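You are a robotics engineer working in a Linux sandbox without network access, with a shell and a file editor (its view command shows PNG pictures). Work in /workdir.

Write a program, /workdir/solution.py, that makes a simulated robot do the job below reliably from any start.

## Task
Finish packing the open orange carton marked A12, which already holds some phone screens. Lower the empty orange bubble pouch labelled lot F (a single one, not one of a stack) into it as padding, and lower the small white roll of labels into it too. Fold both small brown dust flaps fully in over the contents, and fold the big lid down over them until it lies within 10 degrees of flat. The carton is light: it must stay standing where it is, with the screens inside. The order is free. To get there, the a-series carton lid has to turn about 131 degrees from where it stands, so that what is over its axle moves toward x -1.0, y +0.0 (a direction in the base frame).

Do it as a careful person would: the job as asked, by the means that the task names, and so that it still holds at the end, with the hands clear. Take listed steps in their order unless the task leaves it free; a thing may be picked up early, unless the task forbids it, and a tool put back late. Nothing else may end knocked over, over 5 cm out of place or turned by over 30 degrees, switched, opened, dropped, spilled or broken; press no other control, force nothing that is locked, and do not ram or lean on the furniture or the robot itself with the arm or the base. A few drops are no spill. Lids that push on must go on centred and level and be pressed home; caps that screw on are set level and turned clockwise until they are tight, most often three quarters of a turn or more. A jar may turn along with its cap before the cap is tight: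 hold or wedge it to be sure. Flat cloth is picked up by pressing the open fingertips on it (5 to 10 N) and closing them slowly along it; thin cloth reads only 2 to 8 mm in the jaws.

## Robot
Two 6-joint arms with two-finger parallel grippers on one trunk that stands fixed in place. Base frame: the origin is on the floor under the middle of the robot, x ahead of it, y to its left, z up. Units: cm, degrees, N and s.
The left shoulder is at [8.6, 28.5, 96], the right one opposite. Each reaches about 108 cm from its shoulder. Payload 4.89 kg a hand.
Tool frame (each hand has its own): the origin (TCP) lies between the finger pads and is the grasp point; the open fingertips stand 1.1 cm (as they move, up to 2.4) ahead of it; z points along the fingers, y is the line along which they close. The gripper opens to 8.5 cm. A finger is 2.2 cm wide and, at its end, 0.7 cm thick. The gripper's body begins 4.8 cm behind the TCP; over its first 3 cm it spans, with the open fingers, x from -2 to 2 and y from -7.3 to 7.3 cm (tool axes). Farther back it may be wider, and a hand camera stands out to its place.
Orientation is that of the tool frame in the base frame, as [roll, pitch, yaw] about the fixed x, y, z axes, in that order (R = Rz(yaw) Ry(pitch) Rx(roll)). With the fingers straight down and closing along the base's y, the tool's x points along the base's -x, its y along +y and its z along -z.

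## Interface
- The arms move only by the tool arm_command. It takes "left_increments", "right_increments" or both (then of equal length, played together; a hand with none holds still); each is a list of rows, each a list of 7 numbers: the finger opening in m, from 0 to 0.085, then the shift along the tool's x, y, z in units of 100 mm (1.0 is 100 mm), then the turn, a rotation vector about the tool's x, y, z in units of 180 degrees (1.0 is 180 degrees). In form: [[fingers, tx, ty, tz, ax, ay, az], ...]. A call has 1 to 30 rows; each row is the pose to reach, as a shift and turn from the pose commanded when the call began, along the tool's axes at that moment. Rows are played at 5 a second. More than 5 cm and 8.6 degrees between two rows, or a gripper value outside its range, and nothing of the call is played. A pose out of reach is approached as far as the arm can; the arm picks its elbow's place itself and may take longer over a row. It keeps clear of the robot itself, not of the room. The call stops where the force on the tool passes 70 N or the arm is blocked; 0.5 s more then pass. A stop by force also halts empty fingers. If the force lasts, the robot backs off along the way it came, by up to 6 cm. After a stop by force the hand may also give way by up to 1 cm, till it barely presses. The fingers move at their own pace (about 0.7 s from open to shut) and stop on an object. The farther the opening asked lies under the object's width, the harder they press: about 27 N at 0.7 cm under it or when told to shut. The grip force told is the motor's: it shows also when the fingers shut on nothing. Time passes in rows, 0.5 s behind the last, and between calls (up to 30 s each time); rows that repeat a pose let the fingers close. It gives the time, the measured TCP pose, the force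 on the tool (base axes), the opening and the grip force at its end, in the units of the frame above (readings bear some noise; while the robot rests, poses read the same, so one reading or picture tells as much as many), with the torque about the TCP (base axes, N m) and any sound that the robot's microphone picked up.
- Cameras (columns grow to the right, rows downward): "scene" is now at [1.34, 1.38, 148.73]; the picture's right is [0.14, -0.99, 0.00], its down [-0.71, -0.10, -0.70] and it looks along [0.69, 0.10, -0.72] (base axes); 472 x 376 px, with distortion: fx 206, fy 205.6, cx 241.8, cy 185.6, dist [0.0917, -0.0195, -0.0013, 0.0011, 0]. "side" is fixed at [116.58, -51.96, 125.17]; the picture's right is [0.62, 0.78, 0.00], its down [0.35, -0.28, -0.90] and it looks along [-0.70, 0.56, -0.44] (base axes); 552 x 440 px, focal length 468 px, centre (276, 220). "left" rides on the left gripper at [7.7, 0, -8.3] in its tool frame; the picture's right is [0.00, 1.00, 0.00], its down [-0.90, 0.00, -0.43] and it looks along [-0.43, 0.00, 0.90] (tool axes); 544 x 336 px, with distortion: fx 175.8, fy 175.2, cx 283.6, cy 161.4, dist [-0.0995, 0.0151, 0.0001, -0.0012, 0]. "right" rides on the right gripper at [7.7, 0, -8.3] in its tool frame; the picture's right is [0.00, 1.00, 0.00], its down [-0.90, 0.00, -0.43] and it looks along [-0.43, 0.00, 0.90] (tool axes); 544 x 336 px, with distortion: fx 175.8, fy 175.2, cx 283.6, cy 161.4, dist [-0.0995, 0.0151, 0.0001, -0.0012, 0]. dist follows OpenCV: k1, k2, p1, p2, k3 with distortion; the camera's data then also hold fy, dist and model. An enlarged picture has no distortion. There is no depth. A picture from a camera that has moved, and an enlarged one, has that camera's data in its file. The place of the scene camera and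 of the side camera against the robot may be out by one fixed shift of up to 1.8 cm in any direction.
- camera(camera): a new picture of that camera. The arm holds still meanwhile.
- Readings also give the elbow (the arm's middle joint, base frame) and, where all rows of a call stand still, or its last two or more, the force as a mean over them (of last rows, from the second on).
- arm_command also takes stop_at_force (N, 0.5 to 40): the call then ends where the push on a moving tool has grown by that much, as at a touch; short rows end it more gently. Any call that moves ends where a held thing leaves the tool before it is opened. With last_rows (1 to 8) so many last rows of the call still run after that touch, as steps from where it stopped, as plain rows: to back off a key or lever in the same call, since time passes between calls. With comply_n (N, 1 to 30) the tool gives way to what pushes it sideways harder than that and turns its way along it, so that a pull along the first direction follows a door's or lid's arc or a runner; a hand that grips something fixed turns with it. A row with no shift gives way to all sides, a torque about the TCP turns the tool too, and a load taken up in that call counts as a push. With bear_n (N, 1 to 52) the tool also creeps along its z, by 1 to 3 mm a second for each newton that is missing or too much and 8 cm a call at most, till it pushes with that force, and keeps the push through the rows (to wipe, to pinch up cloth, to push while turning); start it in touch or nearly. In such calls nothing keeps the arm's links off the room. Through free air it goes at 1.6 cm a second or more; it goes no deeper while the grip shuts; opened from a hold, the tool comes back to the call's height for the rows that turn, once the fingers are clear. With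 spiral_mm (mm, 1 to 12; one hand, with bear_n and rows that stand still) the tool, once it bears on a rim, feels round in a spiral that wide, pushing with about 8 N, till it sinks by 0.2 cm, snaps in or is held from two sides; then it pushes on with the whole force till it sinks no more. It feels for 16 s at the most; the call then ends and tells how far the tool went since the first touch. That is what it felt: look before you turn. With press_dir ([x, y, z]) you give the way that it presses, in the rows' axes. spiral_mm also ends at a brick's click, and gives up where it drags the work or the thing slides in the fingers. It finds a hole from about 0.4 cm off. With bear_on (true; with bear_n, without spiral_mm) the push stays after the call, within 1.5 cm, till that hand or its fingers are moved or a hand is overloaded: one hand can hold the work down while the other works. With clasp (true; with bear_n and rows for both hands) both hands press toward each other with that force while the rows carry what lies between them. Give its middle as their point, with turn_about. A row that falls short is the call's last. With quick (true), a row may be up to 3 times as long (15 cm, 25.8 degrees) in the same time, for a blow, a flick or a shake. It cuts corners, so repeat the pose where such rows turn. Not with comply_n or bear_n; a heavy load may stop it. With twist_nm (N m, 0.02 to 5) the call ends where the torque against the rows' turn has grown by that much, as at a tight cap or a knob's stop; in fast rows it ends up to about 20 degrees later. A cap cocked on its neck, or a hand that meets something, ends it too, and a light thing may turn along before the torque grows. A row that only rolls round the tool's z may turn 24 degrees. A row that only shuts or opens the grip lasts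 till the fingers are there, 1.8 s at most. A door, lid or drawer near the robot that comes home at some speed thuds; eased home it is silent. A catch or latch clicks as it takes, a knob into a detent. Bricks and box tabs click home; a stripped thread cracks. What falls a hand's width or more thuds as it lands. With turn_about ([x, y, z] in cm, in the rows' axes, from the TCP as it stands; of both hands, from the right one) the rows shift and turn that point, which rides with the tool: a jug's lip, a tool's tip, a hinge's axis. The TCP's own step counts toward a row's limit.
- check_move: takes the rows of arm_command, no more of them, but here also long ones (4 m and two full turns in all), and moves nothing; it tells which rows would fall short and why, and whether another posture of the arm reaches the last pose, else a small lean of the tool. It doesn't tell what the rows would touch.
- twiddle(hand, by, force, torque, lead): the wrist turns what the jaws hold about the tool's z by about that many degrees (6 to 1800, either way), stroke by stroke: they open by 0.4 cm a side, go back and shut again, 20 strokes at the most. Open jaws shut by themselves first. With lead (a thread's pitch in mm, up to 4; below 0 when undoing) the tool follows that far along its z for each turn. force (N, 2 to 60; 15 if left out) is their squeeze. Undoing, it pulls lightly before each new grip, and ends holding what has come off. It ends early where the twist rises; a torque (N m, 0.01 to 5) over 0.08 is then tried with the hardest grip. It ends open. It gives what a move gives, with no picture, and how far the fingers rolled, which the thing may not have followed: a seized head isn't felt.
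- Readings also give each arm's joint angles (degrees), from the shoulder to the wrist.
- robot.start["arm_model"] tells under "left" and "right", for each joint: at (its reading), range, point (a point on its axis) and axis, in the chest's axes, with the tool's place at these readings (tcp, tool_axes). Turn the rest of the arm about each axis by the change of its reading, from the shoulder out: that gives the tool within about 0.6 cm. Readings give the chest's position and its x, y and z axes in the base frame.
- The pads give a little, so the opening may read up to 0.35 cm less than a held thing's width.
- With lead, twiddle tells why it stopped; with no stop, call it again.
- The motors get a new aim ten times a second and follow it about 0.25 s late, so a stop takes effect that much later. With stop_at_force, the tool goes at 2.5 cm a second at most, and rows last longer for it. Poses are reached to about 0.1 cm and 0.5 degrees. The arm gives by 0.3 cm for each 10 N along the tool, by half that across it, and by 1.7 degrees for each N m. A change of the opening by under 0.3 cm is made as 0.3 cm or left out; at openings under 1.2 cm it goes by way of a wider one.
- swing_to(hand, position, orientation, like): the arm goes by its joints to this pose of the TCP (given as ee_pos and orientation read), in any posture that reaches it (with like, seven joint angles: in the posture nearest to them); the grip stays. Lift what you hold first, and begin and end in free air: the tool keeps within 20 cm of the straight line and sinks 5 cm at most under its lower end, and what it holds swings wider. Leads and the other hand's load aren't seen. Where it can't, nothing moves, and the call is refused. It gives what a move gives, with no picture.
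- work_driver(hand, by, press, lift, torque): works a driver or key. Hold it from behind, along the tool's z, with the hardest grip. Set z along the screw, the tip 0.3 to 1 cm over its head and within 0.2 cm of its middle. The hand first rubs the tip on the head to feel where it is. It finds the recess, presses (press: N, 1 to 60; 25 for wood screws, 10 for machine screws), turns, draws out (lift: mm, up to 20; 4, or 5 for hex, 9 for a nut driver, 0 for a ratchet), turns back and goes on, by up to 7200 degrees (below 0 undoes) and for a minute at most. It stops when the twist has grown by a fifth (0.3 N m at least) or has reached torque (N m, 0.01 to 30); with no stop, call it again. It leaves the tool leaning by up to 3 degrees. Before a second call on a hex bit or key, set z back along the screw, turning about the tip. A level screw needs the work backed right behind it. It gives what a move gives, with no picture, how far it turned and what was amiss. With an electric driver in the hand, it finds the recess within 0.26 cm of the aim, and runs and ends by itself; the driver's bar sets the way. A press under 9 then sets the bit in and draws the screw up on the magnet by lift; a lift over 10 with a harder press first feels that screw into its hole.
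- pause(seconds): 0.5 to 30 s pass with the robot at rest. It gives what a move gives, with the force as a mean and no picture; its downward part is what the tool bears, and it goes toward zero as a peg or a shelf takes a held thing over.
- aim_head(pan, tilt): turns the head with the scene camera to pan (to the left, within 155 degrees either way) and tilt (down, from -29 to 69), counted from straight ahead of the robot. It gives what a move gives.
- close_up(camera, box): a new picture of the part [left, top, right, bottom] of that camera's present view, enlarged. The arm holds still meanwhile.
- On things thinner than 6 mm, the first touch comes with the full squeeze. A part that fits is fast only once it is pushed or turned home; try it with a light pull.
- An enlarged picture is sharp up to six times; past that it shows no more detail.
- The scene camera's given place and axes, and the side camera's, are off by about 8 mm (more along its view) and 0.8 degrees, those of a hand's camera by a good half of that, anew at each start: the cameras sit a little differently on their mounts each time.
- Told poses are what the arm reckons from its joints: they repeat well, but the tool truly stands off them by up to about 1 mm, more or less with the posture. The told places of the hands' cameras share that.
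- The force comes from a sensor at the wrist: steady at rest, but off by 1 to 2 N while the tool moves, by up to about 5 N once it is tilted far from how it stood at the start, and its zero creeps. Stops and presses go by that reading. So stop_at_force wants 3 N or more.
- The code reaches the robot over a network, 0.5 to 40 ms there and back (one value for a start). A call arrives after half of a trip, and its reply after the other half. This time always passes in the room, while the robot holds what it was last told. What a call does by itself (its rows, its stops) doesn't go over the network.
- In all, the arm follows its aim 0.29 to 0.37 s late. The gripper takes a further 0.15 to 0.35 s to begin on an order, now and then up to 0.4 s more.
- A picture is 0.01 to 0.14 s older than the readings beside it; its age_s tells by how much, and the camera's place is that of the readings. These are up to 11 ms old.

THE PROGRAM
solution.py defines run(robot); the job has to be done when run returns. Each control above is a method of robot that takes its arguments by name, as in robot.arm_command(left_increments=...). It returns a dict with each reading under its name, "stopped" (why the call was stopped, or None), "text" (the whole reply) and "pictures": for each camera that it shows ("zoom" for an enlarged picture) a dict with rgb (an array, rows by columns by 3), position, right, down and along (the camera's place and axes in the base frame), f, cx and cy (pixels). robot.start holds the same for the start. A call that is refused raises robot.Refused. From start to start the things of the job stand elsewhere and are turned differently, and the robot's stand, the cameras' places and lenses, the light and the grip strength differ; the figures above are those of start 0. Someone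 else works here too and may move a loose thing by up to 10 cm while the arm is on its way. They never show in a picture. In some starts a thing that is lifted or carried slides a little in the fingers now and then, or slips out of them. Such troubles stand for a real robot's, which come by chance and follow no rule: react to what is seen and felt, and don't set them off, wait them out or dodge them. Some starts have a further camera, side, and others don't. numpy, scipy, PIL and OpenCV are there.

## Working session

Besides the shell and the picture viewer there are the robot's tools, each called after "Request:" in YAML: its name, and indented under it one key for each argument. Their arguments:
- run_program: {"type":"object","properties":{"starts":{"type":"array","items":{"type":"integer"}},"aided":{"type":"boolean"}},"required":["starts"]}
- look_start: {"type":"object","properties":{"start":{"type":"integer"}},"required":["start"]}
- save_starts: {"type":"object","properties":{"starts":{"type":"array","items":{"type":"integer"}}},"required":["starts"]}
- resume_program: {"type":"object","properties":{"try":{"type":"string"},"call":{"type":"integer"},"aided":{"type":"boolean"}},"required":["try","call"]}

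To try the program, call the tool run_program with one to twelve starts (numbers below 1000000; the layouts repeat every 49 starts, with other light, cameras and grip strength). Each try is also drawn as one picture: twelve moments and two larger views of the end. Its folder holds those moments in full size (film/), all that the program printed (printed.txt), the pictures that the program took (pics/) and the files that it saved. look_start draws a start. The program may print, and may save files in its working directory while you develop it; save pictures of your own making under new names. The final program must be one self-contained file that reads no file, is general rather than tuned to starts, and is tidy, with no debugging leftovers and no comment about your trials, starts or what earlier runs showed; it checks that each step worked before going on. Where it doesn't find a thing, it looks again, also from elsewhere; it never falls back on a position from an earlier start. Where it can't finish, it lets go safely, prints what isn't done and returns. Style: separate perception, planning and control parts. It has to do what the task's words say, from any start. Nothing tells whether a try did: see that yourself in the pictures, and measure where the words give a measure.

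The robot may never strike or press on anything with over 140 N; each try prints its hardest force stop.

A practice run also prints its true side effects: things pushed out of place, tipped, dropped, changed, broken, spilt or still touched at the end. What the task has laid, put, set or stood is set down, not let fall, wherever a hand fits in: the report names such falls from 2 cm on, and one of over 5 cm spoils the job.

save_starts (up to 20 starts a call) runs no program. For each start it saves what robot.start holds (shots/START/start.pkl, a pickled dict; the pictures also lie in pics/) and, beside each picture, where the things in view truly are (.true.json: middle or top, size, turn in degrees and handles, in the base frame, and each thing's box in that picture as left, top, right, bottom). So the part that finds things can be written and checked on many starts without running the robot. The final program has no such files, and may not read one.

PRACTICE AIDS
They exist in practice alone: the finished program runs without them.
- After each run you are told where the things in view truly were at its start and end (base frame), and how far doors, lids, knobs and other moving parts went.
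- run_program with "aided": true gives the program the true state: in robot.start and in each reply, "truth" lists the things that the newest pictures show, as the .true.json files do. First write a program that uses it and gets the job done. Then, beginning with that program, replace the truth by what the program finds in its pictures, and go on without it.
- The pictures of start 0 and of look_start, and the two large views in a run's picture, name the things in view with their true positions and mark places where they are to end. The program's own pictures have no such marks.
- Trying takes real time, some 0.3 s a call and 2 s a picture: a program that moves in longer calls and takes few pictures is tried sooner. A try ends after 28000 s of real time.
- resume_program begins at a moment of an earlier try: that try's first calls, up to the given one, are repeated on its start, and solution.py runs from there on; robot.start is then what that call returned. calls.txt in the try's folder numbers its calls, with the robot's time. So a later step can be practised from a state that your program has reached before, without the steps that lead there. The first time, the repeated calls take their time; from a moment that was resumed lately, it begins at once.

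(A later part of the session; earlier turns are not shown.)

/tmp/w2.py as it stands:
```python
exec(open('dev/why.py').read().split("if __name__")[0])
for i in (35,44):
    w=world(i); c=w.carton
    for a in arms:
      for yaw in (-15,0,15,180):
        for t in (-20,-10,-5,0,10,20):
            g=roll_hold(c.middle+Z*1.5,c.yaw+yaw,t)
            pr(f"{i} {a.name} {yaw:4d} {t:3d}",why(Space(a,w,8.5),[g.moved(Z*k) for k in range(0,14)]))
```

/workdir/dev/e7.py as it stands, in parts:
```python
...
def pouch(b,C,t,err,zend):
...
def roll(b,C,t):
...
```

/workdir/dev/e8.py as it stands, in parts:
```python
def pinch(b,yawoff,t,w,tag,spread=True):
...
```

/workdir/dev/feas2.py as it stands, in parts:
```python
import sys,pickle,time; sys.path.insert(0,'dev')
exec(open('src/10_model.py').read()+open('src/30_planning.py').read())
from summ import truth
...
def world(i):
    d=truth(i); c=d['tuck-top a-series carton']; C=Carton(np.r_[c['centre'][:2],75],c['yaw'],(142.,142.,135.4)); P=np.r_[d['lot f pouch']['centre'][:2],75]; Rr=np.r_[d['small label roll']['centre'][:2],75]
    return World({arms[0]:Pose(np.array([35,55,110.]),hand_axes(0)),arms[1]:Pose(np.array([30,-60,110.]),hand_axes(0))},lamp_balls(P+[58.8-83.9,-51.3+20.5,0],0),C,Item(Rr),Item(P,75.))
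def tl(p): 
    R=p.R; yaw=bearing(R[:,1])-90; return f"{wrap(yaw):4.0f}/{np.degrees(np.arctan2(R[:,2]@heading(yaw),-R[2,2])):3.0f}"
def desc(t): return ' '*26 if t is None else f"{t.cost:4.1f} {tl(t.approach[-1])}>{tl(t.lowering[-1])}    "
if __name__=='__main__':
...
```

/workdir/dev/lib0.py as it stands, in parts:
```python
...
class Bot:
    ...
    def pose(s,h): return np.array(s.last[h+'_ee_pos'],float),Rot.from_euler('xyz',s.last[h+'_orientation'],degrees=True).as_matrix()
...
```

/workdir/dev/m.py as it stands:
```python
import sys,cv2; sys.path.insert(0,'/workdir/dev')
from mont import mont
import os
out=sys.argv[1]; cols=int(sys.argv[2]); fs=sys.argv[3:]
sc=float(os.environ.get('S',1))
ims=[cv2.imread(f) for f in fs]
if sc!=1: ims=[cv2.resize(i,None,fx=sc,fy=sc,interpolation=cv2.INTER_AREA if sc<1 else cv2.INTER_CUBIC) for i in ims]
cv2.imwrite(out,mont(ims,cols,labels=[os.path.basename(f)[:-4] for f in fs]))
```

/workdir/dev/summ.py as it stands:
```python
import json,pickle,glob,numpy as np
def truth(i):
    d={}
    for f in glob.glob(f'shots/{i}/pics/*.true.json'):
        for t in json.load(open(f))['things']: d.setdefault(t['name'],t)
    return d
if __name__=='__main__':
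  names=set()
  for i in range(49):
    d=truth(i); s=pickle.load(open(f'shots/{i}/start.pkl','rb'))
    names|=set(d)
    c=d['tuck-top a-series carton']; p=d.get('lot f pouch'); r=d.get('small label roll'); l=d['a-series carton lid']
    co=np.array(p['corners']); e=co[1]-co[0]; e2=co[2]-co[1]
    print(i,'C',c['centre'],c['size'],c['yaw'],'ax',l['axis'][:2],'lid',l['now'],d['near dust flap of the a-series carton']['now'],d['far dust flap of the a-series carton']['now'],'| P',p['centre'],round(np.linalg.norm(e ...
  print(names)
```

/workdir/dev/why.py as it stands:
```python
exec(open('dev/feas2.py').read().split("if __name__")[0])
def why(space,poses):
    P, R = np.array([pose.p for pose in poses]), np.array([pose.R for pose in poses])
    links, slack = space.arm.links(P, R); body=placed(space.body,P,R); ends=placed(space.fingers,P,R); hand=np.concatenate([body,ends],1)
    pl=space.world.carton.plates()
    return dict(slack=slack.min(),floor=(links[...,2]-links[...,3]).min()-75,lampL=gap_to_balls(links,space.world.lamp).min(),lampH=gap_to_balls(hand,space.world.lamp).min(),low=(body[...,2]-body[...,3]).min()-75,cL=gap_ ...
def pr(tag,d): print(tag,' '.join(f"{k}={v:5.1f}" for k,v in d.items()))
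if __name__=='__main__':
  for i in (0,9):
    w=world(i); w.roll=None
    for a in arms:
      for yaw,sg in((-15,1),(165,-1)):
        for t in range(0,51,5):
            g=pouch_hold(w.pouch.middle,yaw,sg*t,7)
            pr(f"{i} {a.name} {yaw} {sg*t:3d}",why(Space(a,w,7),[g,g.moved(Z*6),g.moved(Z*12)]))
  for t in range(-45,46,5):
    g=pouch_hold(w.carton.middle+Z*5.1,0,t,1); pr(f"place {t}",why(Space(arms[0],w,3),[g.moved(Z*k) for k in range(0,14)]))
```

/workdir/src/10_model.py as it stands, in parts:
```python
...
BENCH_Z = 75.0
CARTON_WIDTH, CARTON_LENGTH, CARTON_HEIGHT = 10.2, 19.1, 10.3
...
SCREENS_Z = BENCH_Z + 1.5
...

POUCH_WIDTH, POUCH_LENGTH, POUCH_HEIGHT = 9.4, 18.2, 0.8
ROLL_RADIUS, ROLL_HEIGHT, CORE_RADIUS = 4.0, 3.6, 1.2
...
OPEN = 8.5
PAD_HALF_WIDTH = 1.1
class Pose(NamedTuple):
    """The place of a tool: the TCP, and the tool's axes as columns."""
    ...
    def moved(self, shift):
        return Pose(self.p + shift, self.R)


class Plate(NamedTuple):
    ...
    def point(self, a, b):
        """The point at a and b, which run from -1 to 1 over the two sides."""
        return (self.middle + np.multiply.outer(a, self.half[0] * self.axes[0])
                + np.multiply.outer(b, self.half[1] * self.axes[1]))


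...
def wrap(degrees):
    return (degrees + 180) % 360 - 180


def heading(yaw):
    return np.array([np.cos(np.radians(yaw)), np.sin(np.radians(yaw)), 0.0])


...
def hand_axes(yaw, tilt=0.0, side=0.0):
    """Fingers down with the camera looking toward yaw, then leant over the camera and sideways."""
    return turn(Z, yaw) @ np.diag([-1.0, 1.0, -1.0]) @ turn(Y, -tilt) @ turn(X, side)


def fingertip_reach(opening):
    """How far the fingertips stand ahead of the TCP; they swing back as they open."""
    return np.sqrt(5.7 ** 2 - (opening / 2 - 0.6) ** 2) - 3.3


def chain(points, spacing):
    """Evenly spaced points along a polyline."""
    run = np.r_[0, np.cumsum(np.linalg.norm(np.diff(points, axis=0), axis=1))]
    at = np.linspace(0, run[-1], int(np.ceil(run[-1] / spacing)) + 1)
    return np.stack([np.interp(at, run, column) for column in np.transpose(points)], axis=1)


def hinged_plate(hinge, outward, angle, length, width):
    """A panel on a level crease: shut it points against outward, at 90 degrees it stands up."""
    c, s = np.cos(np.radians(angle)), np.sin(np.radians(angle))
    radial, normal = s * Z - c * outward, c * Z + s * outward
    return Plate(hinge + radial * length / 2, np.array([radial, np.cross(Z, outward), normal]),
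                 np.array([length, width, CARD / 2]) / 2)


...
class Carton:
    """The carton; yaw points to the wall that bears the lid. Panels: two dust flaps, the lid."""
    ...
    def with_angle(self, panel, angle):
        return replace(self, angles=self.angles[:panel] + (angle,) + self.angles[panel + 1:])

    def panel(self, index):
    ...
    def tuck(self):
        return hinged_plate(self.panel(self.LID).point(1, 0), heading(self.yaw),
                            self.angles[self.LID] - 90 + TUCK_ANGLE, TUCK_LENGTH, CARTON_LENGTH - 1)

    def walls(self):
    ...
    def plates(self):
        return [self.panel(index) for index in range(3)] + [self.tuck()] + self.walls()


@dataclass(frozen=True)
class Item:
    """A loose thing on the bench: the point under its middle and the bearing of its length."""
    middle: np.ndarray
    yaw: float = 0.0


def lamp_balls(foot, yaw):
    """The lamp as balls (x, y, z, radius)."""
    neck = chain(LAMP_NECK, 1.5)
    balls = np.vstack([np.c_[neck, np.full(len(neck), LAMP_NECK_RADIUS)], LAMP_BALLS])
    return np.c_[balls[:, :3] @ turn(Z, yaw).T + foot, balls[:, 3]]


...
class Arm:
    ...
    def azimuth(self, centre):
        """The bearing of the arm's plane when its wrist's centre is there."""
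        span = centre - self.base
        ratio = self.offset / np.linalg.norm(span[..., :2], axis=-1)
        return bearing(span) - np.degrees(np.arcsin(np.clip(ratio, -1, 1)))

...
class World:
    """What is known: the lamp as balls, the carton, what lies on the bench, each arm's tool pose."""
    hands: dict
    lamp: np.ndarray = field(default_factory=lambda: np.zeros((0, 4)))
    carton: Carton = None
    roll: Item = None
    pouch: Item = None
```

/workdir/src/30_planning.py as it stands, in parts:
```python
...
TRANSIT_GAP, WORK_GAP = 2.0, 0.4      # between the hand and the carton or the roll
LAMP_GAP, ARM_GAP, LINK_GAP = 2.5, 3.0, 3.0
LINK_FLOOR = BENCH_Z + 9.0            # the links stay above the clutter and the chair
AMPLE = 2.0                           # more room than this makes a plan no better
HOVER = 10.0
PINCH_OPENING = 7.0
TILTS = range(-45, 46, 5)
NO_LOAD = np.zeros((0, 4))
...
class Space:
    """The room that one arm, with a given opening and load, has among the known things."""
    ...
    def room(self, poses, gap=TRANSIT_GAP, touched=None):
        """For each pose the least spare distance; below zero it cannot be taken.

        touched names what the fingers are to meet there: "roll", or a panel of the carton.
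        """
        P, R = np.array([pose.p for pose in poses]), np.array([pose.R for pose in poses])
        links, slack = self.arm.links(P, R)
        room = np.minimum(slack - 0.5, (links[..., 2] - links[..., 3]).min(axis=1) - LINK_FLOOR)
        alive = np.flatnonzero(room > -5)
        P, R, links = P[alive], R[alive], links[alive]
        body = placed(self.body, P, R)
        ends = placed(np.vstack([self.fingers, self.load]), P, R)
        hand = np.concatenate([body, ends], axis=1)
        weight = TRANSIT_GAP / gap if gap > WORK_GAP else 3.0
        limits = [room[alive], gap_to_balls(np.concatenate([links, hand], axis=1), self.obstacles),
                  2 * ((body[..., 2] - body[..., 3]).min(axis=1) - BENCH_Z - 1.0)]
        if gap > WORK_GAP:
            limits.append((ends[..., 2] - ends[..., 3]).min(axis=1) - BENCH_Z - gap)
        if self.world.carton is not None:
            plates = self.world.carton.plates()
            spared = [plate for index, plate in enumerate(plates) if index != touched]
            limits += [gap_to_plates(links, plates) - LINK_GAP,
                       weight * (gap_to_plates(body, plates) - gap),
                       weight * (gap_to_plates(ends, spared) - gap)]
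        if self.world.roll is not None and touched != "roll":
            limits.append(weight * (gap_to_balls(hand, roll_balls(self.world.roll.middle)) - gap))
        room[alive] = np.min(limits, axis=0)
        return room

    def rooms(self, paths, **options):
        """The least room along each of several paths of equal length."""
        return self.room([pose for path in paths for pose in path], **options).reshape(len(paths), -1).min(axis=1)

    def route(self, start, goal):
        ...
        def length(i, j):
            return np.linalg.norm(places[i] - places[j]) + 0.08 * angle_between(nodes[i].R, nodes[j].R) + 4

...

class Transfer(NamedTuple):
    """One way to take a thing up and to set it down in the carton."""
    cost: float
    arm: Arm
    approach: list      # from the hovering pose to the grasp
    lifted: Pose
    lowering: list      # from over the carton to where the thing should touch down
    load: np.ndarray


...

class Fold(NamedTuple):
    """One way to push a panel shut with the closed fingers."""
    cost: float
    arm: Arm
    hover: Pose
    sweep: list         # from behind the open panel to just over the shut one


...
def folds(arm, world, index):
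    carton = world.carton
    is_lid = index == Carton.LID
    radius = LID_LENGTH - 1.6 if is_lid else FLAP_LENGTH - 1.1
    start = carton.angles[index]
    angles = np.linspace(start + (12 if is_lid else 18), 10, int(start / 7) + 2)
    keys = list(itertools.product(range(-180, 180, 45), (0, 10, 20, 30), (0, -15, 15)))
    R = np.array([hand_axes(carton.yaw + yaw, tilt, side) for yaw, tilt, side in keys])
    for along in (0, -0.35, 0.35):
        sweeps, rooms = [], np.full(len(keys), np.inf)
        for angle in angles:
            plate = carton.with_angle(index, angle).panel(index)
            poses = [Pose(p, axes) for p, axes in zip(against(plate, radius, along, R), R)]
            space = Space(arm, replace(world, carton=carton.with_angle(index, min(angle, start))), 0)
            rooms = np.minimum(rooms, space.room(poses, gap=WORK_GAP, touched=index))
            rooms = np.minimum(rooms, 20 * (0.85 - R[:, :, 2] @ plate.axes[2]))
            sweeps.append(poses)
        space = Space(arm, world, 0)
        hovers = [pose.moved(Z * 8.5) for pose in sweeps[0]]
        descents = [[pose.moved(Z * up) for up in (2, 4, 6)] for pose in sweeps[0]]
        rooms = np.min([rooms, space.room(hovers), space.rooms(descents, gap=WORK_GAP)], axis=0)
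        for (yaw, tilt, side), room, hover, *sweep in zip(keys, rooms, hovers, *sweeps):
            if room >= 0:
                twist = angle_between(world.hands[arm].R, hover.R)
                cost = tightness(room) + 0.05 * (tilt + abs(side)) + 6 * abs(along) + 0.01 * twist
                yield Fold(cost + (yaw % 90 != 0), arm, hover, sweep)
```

```bash
cd /workdir && python3 - <<'E'
s=open('dev/feas2.py').read(); a,b=s.split("if __name__=='__main__':\n")
w=open('dev/why.py').read(); w=w[w.index('def why'):w.index("if __name__=='__main__'")]
open('dev/base.py','w').write(a+w)
open('dev/feas2.py','w').write("exec(open('dev/base.py').read())\nif 1:\n"+b)
E
sed -i "1s#.*#exec(open('dev/base.py').read())#" /tmp/w2.py; python3 /tmp/w2.py; S=1.5 python3 dev/m.py v/a.png 2 runs/013_start35/pics/000_s*.png
```

```text
35 left  -15 -20 slack=  0.1 floor= 15.0 lampL= 23.3 lampH= 18.8 low=  6.2 cL=  1.5 cB= -2.0 cF=  1.8
35 left  -15 -10 slack= -1.2 floor= 15.0 lampL= 19.3 lampH= 17.7 low=  6.5 cL=  4.1 cB= -0.9 cF=  2.2
35 left  -15  -5 slack= -1.9 floor= 15.0 lampL= 17.2 lampH= 17.2 low=  6.6 cL=  4.4 cB= -0.0 cF=  2.4
35 left  -15   0 slack= -2.6 floor= 15.0 lampL= 14.9 lampH= 16.9 low=  6.6 cL=  4.7 cB=  0.8 cF=  2.6
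35 left  -15  10 slack= -4.1 floor= 15.0 lampL= 10.5 lampH= 16.6 low=  6.5 cL=  4.6 cB=  0.8 cF=  2.2
35 left  -15  20 slack= -5.6 floor= 15.0 lampL=  6.6 lampH= 15.7 low=  6.2 cL=  3.6 cB= -0.3 cF=  1.8
35 left    0 -20 slack=  2.2 floor= 15.0 lampL= 23.3 lampH= 18.9 low=  6.2 cL=  1.3 cB= -1.9 cF=  3.1
35 left    0 -10 slack= -0.1 floor= 15.0 lampL= 19.3 lampH= 17.9 low=  6.5 cL=  3.6 cB= -1.1 cF=  3.5
35 left    0  -5 slack= -1.4 floor= 15.0 lampL= 17.2 lampH= 17.5 low=  6.6 cL=  4.2 cB= -0.2 cF=  3.7
35 left    0   0 slack= -2.6 floor= 15.0 lampL= 14.9 lampH= 17.3 low=  6.6 cL=  4.7 cB=  0.7 cF=  3.8
35 left    0  10 slack= -5.1 floor= 15.0 lampL= 10.5 lampH= 17.1 low=  6.5 cL=  5.0 cB=  1.8 cF=  3.5
35 left    0  20 slack= -7.7 floor= 15.0 lampL=  6.7 lampH= 15.8 low=  6.2 cL=  4.2 cB=  0.7 cF=  3.1
35 left   15 -20 slack=  4.0 floor= 15.0 lampL= 22.9 lampH= 19.3 low=  6.2 cL=  1.4 cB= -2.0 cF=  1.8
35 left   15 -10 slack=  0.7 floor= 15.0 lampL= 19.1 lampH= 18.5 low=  6.5 cL=  3.2 cB= -0.9 cF=  2.2
35 left   15  -5 slack= -0.9 floor= 15.0 lampL= 17.0 lampH= 18.3 low=  6.6 cL=  4.0 cB= -0.0 cF=  2.4
35 left   15   0 slack= -2.6 floor= 15.0 lampL= 14.9 lampH= 18.2 low=  6.6 cL=  4.7 cB=  0.8 cF=  2.6
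35 left   15  10 slack= -6.0 floor= 15.0 lampL= 10.9 lampH= 17.6 low=  6.5 cL=  5.4 cB=  0.8 cF=  2.2
35 left   15  20 slack= -9.5 floor= 15.0 lampL=  7.7 lampH= 16.3 low=  6.2 cL=  4.8 cB= -0.3 cF=  1.8
35 left  180 -20 slack= -7.7 floor= 15.0 lampL=  6.7 lampH= 15.8 low=  6.2 cL=  4.2 cB=  0.6 cF=  3.1
35 left  180 -10 slack= -5.1 floor= 15.0 lampL= 10.5 lampH= 17.4 low=  6.5 cL=  5.0 cB=  0.3 cF=  3.5
35 left  180  -5 slack= -3.9 floor= 15.0 lampL= 12.7 lampH= 18.3 low=  6.6 cL=  5.0 cB= -0.8 cF=  3.7
35 left  180   0 slack= -2.6 floor= 15.0 lampL= 14.9 lampH= 19.3 low=  6.6 cL=  4.7 cB= -1.9 cF=  3.8
35 left  180  10 slack= -0.1 floor= 15.0 lampL= 19.3 lampH= 20.8 low=  6.5 cL=  3.6 cB= -2.0 cF=  3.5
35 left  180  20 slack=  2.2 floor= 15.0 lampL= 23.3 lampH= 22.4 low=  6.2 cL=  1.3 cB= -2.1 cF=  3.1
35 right  -15 -20 slack=  1.4 floor= 15.0 lampL=  5.9 lampH= 18.8 low=  6.2 cL=  1.5 cB= -2.0 cF=  1.8
35 right  -15 -10 slack=  4.2 floor= 15.0 lampL=  2.5 lampH= 17.7 low=  6.5 cL=  4.4 cB= -0.9 cF=  2.2
35 right  -15  -5 slack=  5.5 floor= 15.0 lampL=  1.1 lampH= 17.2 low=  6.6 cL=  5.8 cB= -0.0 cF=  2.4
35 right  -15   0 slack=  6.9 floor= 15.0 lampL= -0.1 lampH= 16.9 low=  6.6 cL=  7.0 cB=  0.8 cF=  2.6
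35 right  -15  10 slack=  9.6 floor= 15.0 lampL= -2.0 lampH= 16.6 low=  6.5 cL=  6.7 cB=  0.8 cF=  2.2
35 right  -15  20 slack= 11.0 floor= 15.0 lampL= -2.6 lampH= 15.7 low=  6.2 cL=  5.7 cB= -0.3 cF=  1.8
35 right    0 -20 slack=  3.5 floor= 15.0 lampL=  6.5 lampH= 18.9 low=  6.2 cL=  1.3 cB= -1.9 cF=  3.1
35 right    0 -10 slack=  5.2 floor= 15.0 lampL=  3.0 lampH= 17.9 low=  6.5 cL=  4.3 cB= -1.1 cF=  3.5
35 right    0  -5 slack=  6.1 floor= 15.0 lampL=  1.4 lampH= 17.5 low=  6.6 cL=  5.8 cB= -0.2 cF=  3.7
35 right    0   0 slack=  6.9 floor= 15.0 lampL= -0.1 lampH= 17.3 low=  6.6 cL=  7.0 cB=  0.7 cF=  3.8
35 right    0  10 slack=  8.6 floor= 15.0 lampL= -2.8 lampH= 17.1 low=  6.5 cL=  6.6 cB=  1.8 cF=  3.5
35 right    0  20 slack= 10.1 floor= 15.0 lampL= -4.3 lampH= 15.8 low=  6.2 cL=  5.7 cB=  0.7 cF=  3.1
35 right   15 -20 slack=  5.8 floor= 15.0 lampL=  7.0 lampH= 19.3 low=  6.2 cL=  1.5 cB= -2.0 cF=  1.8
35 right   15 -10 slack=  6.4 floor= 15.0 lampL=  3.3 lampH= 18.5 low=  6.5 cL=  4.4 cB= -0.9 cF=  2.2
35 right   15  -5 slack=  6.6 floor= 15.0 lampL=  1.5 lampH= 18.3 low=  6.6 cL=  5.8 cB= -0.0 cF=  2.4
35 right   15   0 slack=  6.9 floor= 15.0 lampL= -0.1 lampH= 18.2 low=  6.6 cL=  7.0 cB=  0.8 cF=  2.6
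35 right   15  10 slack=  7.4 floor= 15.0 lampL= -3.3 lampH= 17.6 low=  6.5 cL=  6.7 cB=  0.8 cF=  2.2
35 right   15  20 slack=  7.8 floor= 15.0 lampL= -4.6 lampH= 16.3 low=  6.2 cL=  5.7 cB= -0.3 cF=  1.8
35 right  180 -20 slack= 10.1 floor= 15.0 lampL= -4.3 lampH= 15.8 low=  6.2 cL=  5.7 cB=  0.6 cF=  3.1
35 right  180 -10 slack=  8.6 floor= 15.0 lampL= -2.8 lampH= 17.4 low=  6.5 cL=  6.6 cB=  0.3 cF=  3.5
35 right  180  -5 slack=  7.7 floor= 15.0 lampL= -1.6 lampH= 18.3 low=  6.6 cL=  7.2 cB= -0.8 cF=  3.7
35 right  180   0 slack=  6.9 floor= 15.0 lampL= -0.1 lampH= 19.3 low=  6.6 cL=  7.0 cB= -1.9 cF=  3.8
35 right  180  10 slack=  5.2 floor= 15.0 lampL=  3.0 lampH= 20.8 low=  6.5 cL=  4.3 cB= -2.0 cF=  3.5
35 right  180  20 slack=  3.5 floor= 15.0 lampL=  6.5 lampH= 22.4 low=  6.2 cL=  1.3 cB= -2.1 cF=  3.1
44 left  -15 -20 slack=  1.5 floor= 15.0 lampL= 19.4 lampH= 20.1 low=  6.2 cL=  1.2 cB= -2.0 cF=  1.8
44 left  -15 -10 slack=  1.5 floor= 15.0 lampL= 16.6 lampH= 19.3 low=  6.5 cL=  2.6 cB= -0.9 cF=  2.2
44 left  -15  -5 slack=  1.4 floor= 15.0 lampL= 15.3 lampH= 18.8 low=  6.6 cL=  3.7 cB= -0.0 cF=  2.4
44 left  -15   0 slack=  1.4 floor= 15.0 lampL= 14.1 lampH= 18.3 low=  6.6 cL=  4.7 cB=  0.8 cF=  2.6
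44 left  -15  10 slack=  0.7 floor= 15.0 lampL= 12.6 lampH= 17.7 low=  6.5 cL=  6.7 cB=  0.8 cF=  2.2
44 left  -15  20 slack= -3.6 floor= 15.0 lampL= 12.4 lampH= 17.7 low=  6.2 cL=  5.7 cB= -0.3 cF=  1.8
44 left    0 -20 slack=  5.4 floor= 15.0 lampL= 17.7 lampH= 19.2 low=  6.2 cL=  0.9 cB= -1.9 cF=  3.1
44 left    0 -10 slack=  5.4 floor= 15.0 lampL= 15.6 lampH= 18.7 low=  6.5 cL=  2.8 cB= -1.1 cF=  3.5
44 left    0  -5 slack=  5.3 floor= 15.0 lampL= 14.7 lampH= 18.5 low=  6.6 cL=  3.8 cB= -0.2 cF=  3.7
44 left    0   0 slack=  5.1 floor= 15.0 lampL= 14.1 lampH= 18.3 low=  6.6 cL=  4.7 cB=  0.7 cF=  3.8
44 left    0  10 slack=  1.2 floor= 15.0 lampL= 13.8 lampH= 18.3 low=  6.5 cL=  6.6 cB=  1.8 cF=  3.5
44 left    0  20 slack= -2.6 floor= 15.0 lampL= 14.6 lampH= 18.8 low=  6.2 cL=  5.7 cB=  0.7 cF=  3.1
44 left   15 -20 slack=  9.4 floor= 15.0 lampL= 15.8 lampH= 18.3 low=  6.2 cL=  0.9 cB= -2.0 cF=  1.8
44 left   15 -10 slack=  8.0 floor= 15.0 lampL= 14.5 lampH= 18.1 low=  6.5 cL=  3.0 cB= -0.9 cF=  2.2
44 left   15  -5 slack=  6.6 floor= 15.0 lampL= 14.2 lampH= 18.2 low=  6.6 cL=  3.9 cB= -0.0 cF=  2.4
44 left   15   0 slack=  5.1 floor= 15.0 lampL= 14.1 lampH= 18.3 low=  6.6 cL=  4.7 cB=  0.8 cF=  2.6
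44 left   15  10 slack=  2.0 floor= 15.0 lampL= 14.9 lampH= 18.8 low=  6.5 cL=  6.7 cB=  0.8 cF=  2.2
44 left   15  20 slack= -1.1 floor= 15.0 lampL= 16.8 lampH= 19.8 low=  6.2 cL=  5.7 cB= -0.3 cF=  1.8
44 left  180 -20 slack= -2.6 floor= 15.0 lampL= 14.6 lampH= 18.8 low=  6.2 cL=  5.7 cB=  0.6 cF=  3.1
44 left  180 -10 slack=  1.2 floor= 15.0 lampL= 13.8 lampH= 18.3 low=  6.5 cL=  6.6 cB=  0.3 cF=  3.5
44 left  180  -5 slack=  3.2 floor= 15.0 lampL= 13.8 lampH= 18.2 low=  6.6 cL=  5.9 cB= -0.8 cF=  3.7
44 left  180   0 slack=  5.1 floor= 15.0 lampL= 14.1 lampH= 18.3 low=  6.6 cL=  4.7 cB= -1.9 cF=  3.8
44 left  180  10 slack=  8.8 floor= 15.0 lampL= 15.6 lampH= 18.7 low=  6.5 cL=  2.8 cB= -2.0 cF=  3.5
44 left  180  20 slack= 11.7 floor= 15.0 lampL= 17.7 lampH= 19.2 low=  6.2 cL=  0.9 cB= -2.1 cF=  3.1
44 right  -15 -20 slack=  7.3 floor= 15.0 lampL=  8.7 lampH= 20.1 low=  6.2 cL=  1.1 cB= -2.0 cF=  1.8
44 right  -15 -10 slack=  7.1 floor= 15.0 lampL=  5.5 lampH= 19.3 low=  6.5 cL=  2.9 cB= -0.9 cF=  2.2
44 right  -15  -5 slack=  7.0 floor= 15.0 lampL=  3.9 lampH= 18.8 low=  6.6 cL=  3.9 cB= -0.0 cF=  2.4
44 right  -15   0 slack=  6.8 floor= 15.0 lampL=  2.3 lampH= 18.3 low=  6.6 cL=  4.7 cB=  0.8 cF=  2.6
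44 right  -15  10 slack=  6.3 floor= 15.0 lampL= -1.0 lampH= 17.7 low=  6.5 cL=  6.7 cB=  0.8 cF=  2.2
44 right  -15  20 slack=  4.2 floor= 15.0 lampL= -4.1 lampH= 17.7 low=  6.2 cL=  5.7 cB= -0.3 cF=  1.8
44 right    0 -20 slack=  3.3 floor= 15.0 lampL=  8.2 lampH= 19.2 low=  6.2 cL=  1.3 cB= -1.9 cF=  3.1
44 right    0 -10 slack=  3.2 floor= 15.0 lampL=  5.3 lampH= 18.7 low=  6.5 cL=  2.7 cB= -1.1 cF=  3.5
44 right    0  -5 slack=  3.2 floor= 15.0 lampL=  3.7 lampH= 18.5 low=  6.6 cL=  3.8 cB= -0.2 cF=  3.7
44 right    0   0 slack=  3.1 floor= 15.0 lampL=  2.3 lampH= 18.3 low=  6.6 cL=  4.7 cB=  0.7 cF=  3.8
44 right    0  10 slack=  2.8 floor= 15.0 lampL= -0.5 lampH= 18.3 low=  6.5 cL=  6.6 cB=  1.8 cF=  3.5
44 right    0  20 slack=  2.4 floor= 15.0 lampL= -2.6 lampH= 18.8 low=  6.2 cL=  5.7 cB=  0.7 cF=  3.1
44 right   15 -20 slack= -0.7 floor= 15.0 lampL=  7.5 lampH= 18.3 low=  6.2 cL=  1.5 cB= -2.0 cF=  1.8
44 right   15 -10 slack= -0.7 floor= 15.0 lampL=  4.8 lampH= 18.1 low=  6.5 cL=  2.6 cB= -0.9 cF=  2.2
44 right   15  -5 slack= -0.7 floor= 15.0 lampL=  3.5 lampH= 18.2 low=  6.6 cL=  3.7 cB= -0.0 cF=  2.4
44 right   15   0 slack= -0.7 floor= 15.0 lampL=  2.3 lampH= 18.3 low=  6.6 cL=  4.7 cB=  0.8 cF=  2.6
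44 right   15  10 slack= -0.7 floor= 15.0 lampL=  0.1 lampH= 18.8 low=  6.5 cL=  6.7 cB=  0.8 cF=  2.2
44 right   15  20 slack= -0.8 floor= 15.0 lampL= -0.7 lampH= 19.8 low=  6.2 cL=  5.7 cB= -0.3 cF=  1.8
44 right  180 -20 slack=  3.0 floor= 15.0 lampL= -2.6 lampH= 18.8 low=  6.2 cL=  5.7 cB=  0.6 cF=  3.1
44 right  180 -10 slack=  7.1 floor= 15.0 lampL= -0.5 lampH= 18.3 low=  6.5 cL=  6.6 cB=  0.3 cF=  3.5
44 right  180  -5 slack=  9.2 floor= 15.0 lampL=  0.9 lampH= 18.2 low=  6.6 cL=  5.8 cB= -0.8 cF=  3.7
44 right  180   0 slack= 11.3 floor= 15.0 lampL=  2.3 lampH= 18.3 low=  6.6 cL=  4.7 cB= -1.9 cF=  3.8
44 right  180  10 slack= 12.0 floor= 15.0 lampL=  5.3 lampH= 18.7 low=  6.5 cL=  2.7 cB= -2.0 cF=  3.5
44 right  180  20 slack= 11.9 floor= 15.0 lampL=  8.2 lampH= 19.2 low=  6.2 cL=  1.3 cB= -2.1 cF=  3.1
```

View /workdir/v/a.png

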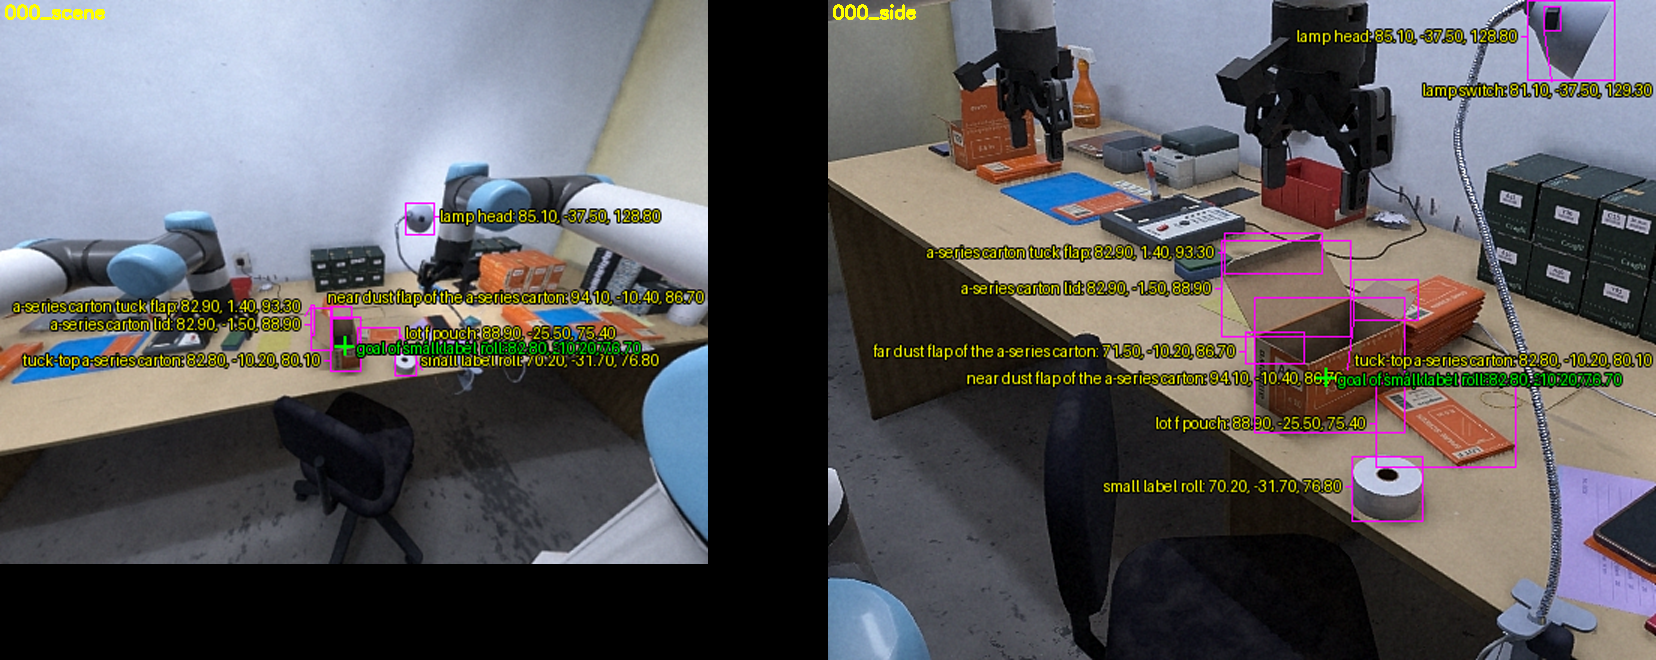

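```bash
cd /workdir && python3 - <<'E'
s=open('src/30_planning.py').read()
a=s.index('class Transfer(NamedTuple)'); b=s.index('class Fold(NamedTuple)')
new='''class Grasp(NamedTuple):
    cost: float
    arm: Arm
    tilt: float
    approach: list      # from the hovering pose to the grasp
    lifted: Pose


class Placing(NamedTuple):
    cost: float
    arm: Arm
    tilt: float
    lowering: list      # from over the carton to where the thing should touch down


class Transfer(NamedTuple):
    cost: float
    grasp: Grasp
    placing: Placing


class Slide(NamedTuple):
    """One way to slide a thing over the bench under the fingertips."""
    cost: float
    arm: Arm
    hover: Pose
    touch: Pose
    shift: np.ndarray


def tightness(room):
    return 3 * (AMPLE - min(room, AMPLE))


def cheapest(plans):
    return min(plans, key=lambda plan: plan.cost, default=None)


def fingertips_on(point, R, opening):
    """The pose in which the lowest edge of the fingertips lies on point."""
    edge = [PAD_HALF_WIDTH * np.clip(-6 * R[2, 0], -1, 1), 0, fingertip_reach(opening)]
    return Pose(point - R @ edge, R)


def roll_hold(base, R):
    return Pose(base + Z * (ROLL_HEIGHT / 2 + 0.6), R)


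def roll_grasps(arm, world, tilts):
    """The open fingers come down beside the roll's middle, where they have room, and slide to it."""
    keys = list(itertools.product(range(-180, 180, 20), tilts, (1, -1)))
    paths = []
    for yaw, tilt, side in keys:
        grasp = roll_hold(world.roll.middle, hand_axes(yaw, tilt))
        beside = grasp.moved(-side * 3.2 * heading(yaw))
        away = -grasp.R[:, 2] if side * tilt > 0 else Z
        paths.append([beside.moved(away * HOVER), beside.moved(away * HOVER / 2), beside, grasp,
                      grasp.moved(Z * 3.5 - side * 1.5 * heading(yaw))])
    rooms = Space(arm, world, OPEN).rooms(paths, touched=ROLL)
    for (yaw, tilt, side), path, room in zip(keys, paths, rooms):
        if room >= 0:
            twist = abs(wrap(yaw - arm.azimuth(path[0].p)))
            cost = tightness(room) + 0.04 * abs(tilt - 10) + 0.01 * twist + (side < 0)
            yield Grasp(cost, arm, tilt, path[:-1], path[-1])


def pouch_grasps(arm, world, tilts):
    """The fingers come down on the pouch's middle and will close along its length."""
    keys = list(itertools.product((-90, 90), tilts))
    top = world.pouch.middle + Z * POUCH_HEIGHT
    pinches = [fingertips_on(top, hand_axes(world.pouch.yaw + quarter, tilt), PINCH_OPENING)
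               for quarter, tilt in keys]
    paths = [[pinch.moved(Z * up) for up in (HOVER, HOVER / 2, 0)] for pinch in pinches]
    rooms = Space(arm, world, PINCH_OPENING).rooms(paths)
    for (_, tilt), path, room in zip(keys, paths, rooms):
        if room >= 0:
            yield Grasp(tightness(room) + 0.25 * max(0, abs(tilt) - 20) + (tilt < 0), arm, tilt, path, path[0])


def placings(arm, world, thing):
    """Ways down into the carton with the fingers closing along it, the roll's on the screens."""
    carton = world.carton
    keys = list(itertools.product((0, 180), range(-25, 36, 5), range(-15, 16, 5), (0, -1, 1)))
    paths = []
    for flip, tilt, side, along in keys:
        R = hand_axes(carton.yaw + flip, tilt, side)
        spot = carton.middle + along * heading(carton.yaw + 90) + Z * (SCREENS_Z - BENCH_Z)
        if thing == ROLL:
            rest, rise = roll_hold(spot, R), 12.0
        else:
            spot = spot + POUCH_BIAS * heading(carton.yaw) + Z * (ROLL_HEIGHT + POUCH_HEIGHT)
            rest, rise = fingertips_on(spot, R, 1.0), 12.0
        paths.append([rest.moved(Z * up) for up in np.linspace(rise, -0.4, 6)])
    rooms = Space(arm, replace(world, roll=None), OPEN if thing == ROLL else POUCH_RELEASE).rooms(paths)
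    for (_, tilt, side, along), path, room in zip(keys, paths, rooms):
        if room >= 0:
            cost = tightness(room) + abs(side) * (0.3 if thing == ROLL else 0.1) + abs(along)
            yield Placing(cost, arm, tilt, path[:-1] + [path[-1].moved(Z * 0.4)])


def transfers(world, thing, ways_in):
    """Grasps with placings that keep the thing level, or nearly so."""
    grasps, most_lean = (roll_grasps, 25) if thing == ROLL else (pouch_grasps, 15)
    for arm in world.hands:
        mine = [placing for placing in ways_in if placing.arm is arm]
        tilts = [tilt for tilt in TILTS if any(abs(tilt - placing.tilt) <= most_lean for placing in mine)]
        for grasp in grasps(arm, world, tilts) if tilts else ():
            for placing in mine:
                lean = abs(placing.tilt - grasp.tilt)
                if lean <= most_lean:
                    yield Transfer(grasp.cost + placing.cost + 0.5 * lean, grasp, placing)


def slides(world, thing, shift):
    top = getattr(world, thing).middle + Z * (ROLL_HEIGHT if thing == ROLL else POUCH_HEIGHT)
    keys = list(itertools.product(range(-180, 180, 30), range(-50, 51, 10)))
    touches = [fingertips_on(top, hand_axes(*key), SLIDE_OPENING) for key in keys]
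    paths = [[touch.moved(shift * share + Z * up) for share, up in
              ((0, HOVER), (0, HOVER / 2), (0, 0), (0.33, 0), (0.67, 0), (1, 0), (1, 4))] for touch in touches]
    for arm in world.hands:
        rooms = Space(arm, world, SLIDE_OPENING).rooms(paths, touched=thing)
        for (_, tilt), path, room in zip(keys, paths, rooms):
            if room >= 0:
                cost = tightness(room) / 2 + 0.03 * abs(tilt) + 0.5 * (tilt < 0)
                yield Slide(cost, arm, path[0], path[2], shift)


def free_shifts(world, thing):
    """Shifts, shortest first, that keep a thing on the known part of the bench and off the others."""
    outline = footprint(thing, getattr(world, thing))
    hull = cv2.convexHull(np.float32(world.bench)[:, :2])
    others = [world.carton.footprint()] + [footprint(name, getattr(world, name))
                                           for name in (ROLL, POUCH) if name != thing and getattr(world, name)]

    def inside(polygon, points):
        return [cv2.pointPolygonTest(polygon, point[:2].tolist(), True) for point in points]

    def gap(shift):
        return min(-max(inside(np.float32(other[:, :2]), outline + shift)) for other in others)

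    least = min(1.5, gap(0) - 0.2)
    grid = np.arange(-21.0, 22.0, 3.0)
    shifts = sorted((X * x + Y * y for x in grid for y in grid if 0 < np.hypot(x, y) < 22), key=np.linalg.norm)
    return [shift for shift in shifts if min(inside(hull, outline + shift)) > -1.5 and gap(shift) > 1.5
            and all(gap(shift * share) > least for share in (0.25, 0.5, 0.75))]


def plan_packing(world, thing, may_slide=True):
    """The best Transfer; or a Slide, where the thing is much easier to take after it; or None."""
    ways_in = [placing for arm in world.hands for placing in placings(arm, world, thing)]
    ways_in = [cheapest(group) for _, group in itertools.groupby(
        sorted(ways_in, key=lambda way: (way.arm.name, way.tilt)), key=lambda way: (way.arm.name, way.tilt))]
    if not ways_in:
        return None
    best = cheapest(transfers(world, thing, ways_in))
    least = best.cost if best else np.inf
    floor = cheapest(ways_in).cost
    item = getattr(world, thing)
    for shift in free_shifts(world, thing) if may_slide else ():
        effort = SLIDE_COST + 0.15 * np.linalg.norm(shift)
        if effort + floor + 2 > least:
            break
        after = replace(world, **{thing: replace(item, middle=item.middle + shift)})
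        transfer = cheapest(transfers(after, thing, ways_in))
        if transfer and effort + transfer.cost < least:
            slide = cheapest(slides(world, thing, shift))
            if slide and effort + transfer.cost + slide.cost < least:
                best, least = slide, effort + transfer.cost + slide.cost
                best_after.append(transfer)
    return best


best_after = []


'''
s=s[:a]+new+s[b:]
s=s.replace("PINCH_OPENING = 7.0\n","PINCH_OPENING, POUCH_RELEASE, SLIDE_OPENING = 7.0, 5.0, 4.5\nPOUCH_BIAS = 0.3                      # toward the lid, which guides the pouch in\nSLIDE_COST = 3.0\n")
s=s.replace('''    def rooms(self, paths, **options):
        """The least room along each of several paths of equal length."""
        return self.room([pose for path in paths for pose in path], **options).reshape(len(paths), -1).min(axis=1)
''','''    def rooms(self, paths, touched=None):
        """The least room along each of several working paths, which begin in free air."""
        rooms = self.room([path[0] for path in paths])
        for step in range(1, len(paths[0])):
            alive = np.flatnonzero(rooms >= 0)
            rooms[alive] = np.minimum(rooms[alive], self.room([paths[i][step] for i in alive], WORK_GAP, touched))
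        return rooms
''')
s=s.replace('''        P, R = np.array([pose.p for pose in poses]), np.array([pose.R for pose in poses])
        links, slack''','''        P = np.reshape([pose.p for pose in poses], (-1, 3))
        R = np.reshape([pose.R for pose in poses], (-1, 3, 3))
        links, slack''')
s=s.replace('touched != "roll"','touched != ROLL')
s=s.replace("LINK_FLOOR = BENCH_Z + 9.0 ","LINK_FLOOR = BENCH_Z + 6.5 ")
s=s.replace('''        hovers = [pose.moved(Z * 8.5) for pose in sweeps[0]]
        descents = [[pose.moved(Z * up) for up in (2, 4, 6)] for pose in sweeps[0]]
        rooms = np.min([rooms, space.room(hovers), space.rooms(descents, gap=WORK_GAP)], axis=0)
''','''        descents = [[pose.moved(Z * up) for up in (9, 6, 4, 2)] for pose in sweeps[0]]
        hovers = [descent[0] for descent in descents]
        rooms = np.minimum(rooms, space.rooms(descents))
''')
s=s.replace("spared = [plate for index, plate in enumerate(plates) if index != touched]","spared = plates if touched not in (0, 1, Carton.LID) else self.world.carton.plates_beside(touched)")
open('src/30_planning.py','w').write(s)
m=open('src/10_model.py').read()
m=m.replace('''[self.tuck()] + self.walls()
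''','''[self.tuck()] + self.walls()

    def plates_beside(self, pushed):
        """The plates that the fingers keep off while they push a panel: the other open panels."""
        return [self.panel(index) for index in range(3) if index != pushed and self.angles[index] > 30]

    def footprint(self):
        return rectangle(self.middle, self.yaw + 90, CARTON_LENGTH, CARTON_WIDTH)
''')
m=m.replace('''def hinged_plate(''','''def rectangle(middle, yaw, length, width):
    return np.array([middle + a * length / 2 * heading(yaw) + b * width / 2 * heading(yaw + 90)
                     for a, b in ((1, 1), (-1, 1), (-1, -1), (1, -1))])


def hinged_plate(''')
m=m.replace('''def lamp_balls(''','''def footprint(thing, item):
    """Points along the outline of the roll or the pouch."""
    if thing == ROLL:
        return np.array([item.middle + ROLL_RADIUS * heading(yaw) for yaw in range(0, 360, 20)])
    corners = rectangle(item.middle, item.yaw, POUCH_LENGTH, POUCH_WIDTH)
    return np.vstack([chain(np.array([a, b]), 2.0)[:-1] for a, b in zip(corners, np.roll(corners, -1, axis=0))])


def lamp_balls(''')
m=m.replace('POUCH_WIDTH, POUCH_LENGTH','ROLL, POUCH = "roll", "pouch"\nPOUCH_WIDTH, POUCH_LENGTH',1)
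m=m.replace("    pouch: Item = None\n","    pouch: Item = None\n    bench: list = field(default_factory=list)\n")
open('src/10_model.py','w').write(m)
b=open('dev/base.py').read()
b=b.replace("    return World(","    w= World(").replace("Item(P,75.))\n","Item(P,75.))\n    w.bench=list(C.footprint())+list(footprint(ROLL,w.roll))+list(footprint(POUCH,w.pouch))+[P+[58.8-83.9,-51.3+20.5,0]]; return w\n")
b=b[:b.index('def desc')]+'''def dt(t): return f"{t.grasp.arm.name[0]}{t.cost:4.1f} {tl(t.grasp.approach[-1])}>{tl(t.placing.lowering[-1])}/{np.degrees(np.arcsin(t.placing.lowering[-1].R[2,1])):3.0f}"
def desc(t):
    if t is None: return 'NONE'
    if isinstance(t,Slide): return f"[slide {t.arm.name[0]}{t.cost:4.1f} {tl(t.touch)} {t.shift[:2]}] "+dt(best_after[-1])
    return dt(t)
'''+b[b.index('def why'):]
open('dev/base.py','w').write(b)
open('dev/feas2.py','w').write('''exec(open('dev/base.py').read())
for i in map(int,sys.argv[1:]) if sys.argv[1:] else range(49):
    w=world(i); t0=time.time()
    o=[desc(plan_packing(w,ROLL)),'|']; w.roll=None; t1=time.time()
    o+=[desc(plan_packing(w,POUCH)),'|']; t2=time.time()
    for k in range(3):
        f=cheapest(f for a in arms for f in folds(a,w,k)); o.append('None' if f is None else f"{f.arm.name[0]}{f.cost:4.1f} {tl(f.hover)}"); w.carton=w.carton.with_angle(k,0)
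    print(f"{i:2d}",*o,f"{t1-t0:.0f} {t2-t1:.0f} {time.time()-t2:.0f}",flush=True)
''')
E
export OMP_NUM_THREADS=1; (python3 dev/feas2.py 0 1 4 7 9 20 > /tmp/a.txt &  python3 dev/feas2.py 23 29 35 44 45 46 > /tmp/b.txt; wait); cat /tmp/a.txt /tmp/b.txt
```

```text
Traceback (most recent call last):
  File "/workdir/dev/feas2.py", line 4, in <module>
    o=[desc(plan_packing(w,ROLL)),'|']; w.roll=None; t1=time.time()
            ~~~~~~~~~~~~^^^^^^^^
  File "<string>", line 627, in plan_packing
  File "<string>", line 599, in free_shifts
cv2.error: OpenCV(4.12.0) /io/opencv/modules/imgproc/src/convhull.cpp:143: error: (-215:Assertion failed) total >= 0 && (depth == CV_32F || depth == CV_32S) in function 'convexHull'

Traceback (most recent call last):
  File "/workdir/dev/feas2.py", line 4, in <module>
    o=[desc(plan_packing(w,ROLL)),'|']; w.roll=None; t1=time.time()
            ~~~~~~~~~~~~^^^^^^^^
  File "<string>", line 627, in plan_packing
  File "<string>", line 599, in free_shifts
cv2.error: OpenCV(4.12.0) /io/opencv/modules/imgproc/src/convhull.cpp:143: error: (-215:Assertion failed) total >= 0 && (depth == CV_32F || depth == CV_32S) in function 'convexHull'
```

```bash
cd /workdir && sed -i 's/cv2.convexHull(np.float32(world.bench)\[:, :2\])/cv2.convexHull(np.float32([point[:2] for point in world.bench]))/' src/30_planning.py; export OMP_NUM_THREADS=1; (python3 dev/feas2.py 0 1 4 7 9 20 > /tmp/a.txt &  python3 dev/feas2.py 23 29 35 44 45 46 > /tmp/b.txt; wait); cat /tmp/a.txt /tmp/b.txt
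```

```text
 0 l 0.0  -40/ 10>   0/ 10/  0 | [slide r 2.2  -30/ 40 [-6.  3.]] l 0.1  -15/ 15>   0/ 15/  0 | None None l 6.4 -180/ 10 1 2 6
 1 [slide l 2.1  -90/ 10 [-3. -3.]] r 0.2   40/ 10>   0/ 10/  0 | [slide r 2.5  -30/ 40 [-6.  3.]] l 0.1  -15/ 20>   0/ 20/  0 | None None l 6.2 -180/ 10 5 2 6
 4 l 0.0  -20/ 10>   0/ 10/  0 | [slide r 2.0  -30/ 40 [-9.  6.]] r 0.1  -15/ 20>   0/ 20/  0 | None None None 1 2 5
 7 r 0.1    0/ 10>  90/ 10/  0 | l 1.2  -15/ 25>  90/ 25/  0 | None None l 5.3  -90/ 10 1 1 6
 9 r 0.3   20/ 15>   0/ 15/  0 | [slide r 2.0  -30/ 40 [-9.  6.]] r 0.1  -15/ 20>   0/ 20/  0 | None None None 1 2 5
20 l 0.1  -40/ 10>   0/ 10/  0 | l 0.0  -15/ 15>   0/ 15/  0 | None None l 7.4 -180/ 10 1 1 6
23 r 0.0    0/ 10>   0/ 10/  0 | [slide r 2.0  -30/ 40 [-9.  6.]] r 0.1  -15/ 20>   0/ 20/  0 | None None None 1 2 5
29 r 0.0    0/ 10>   0/ 10/  0 | [slide r 1.3  -30/ 40 [-3.  3.]] l 0.2  -15/ 20>   0/ 20/  0 | None None l 9.0 -177/ 11 1 1 6
35 NONE | NONE | None None l 7.2  -87/ 11 0 2 5
44 r15.4   40/ 20>-175/ 21/ 14 | NONE | None None l 4.5    0/ 10 5 1 6
45 l 3.5  -40/  5>-179/  5/  0 | [slide r 2.2  -60/ 40 [-12.  -3.]] l 1.0  165/-20>   1/-20/  0 | None None l 4.5    1/ 10 1 4 6
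46 l 0.1  -20/ 10>   0/ 10/  0 | [slide r 2.9  -30/ 40 [-6.  3.]] l 0.0  -15/ 20>   0/ 20/  0 | None None None 1 2 5
```

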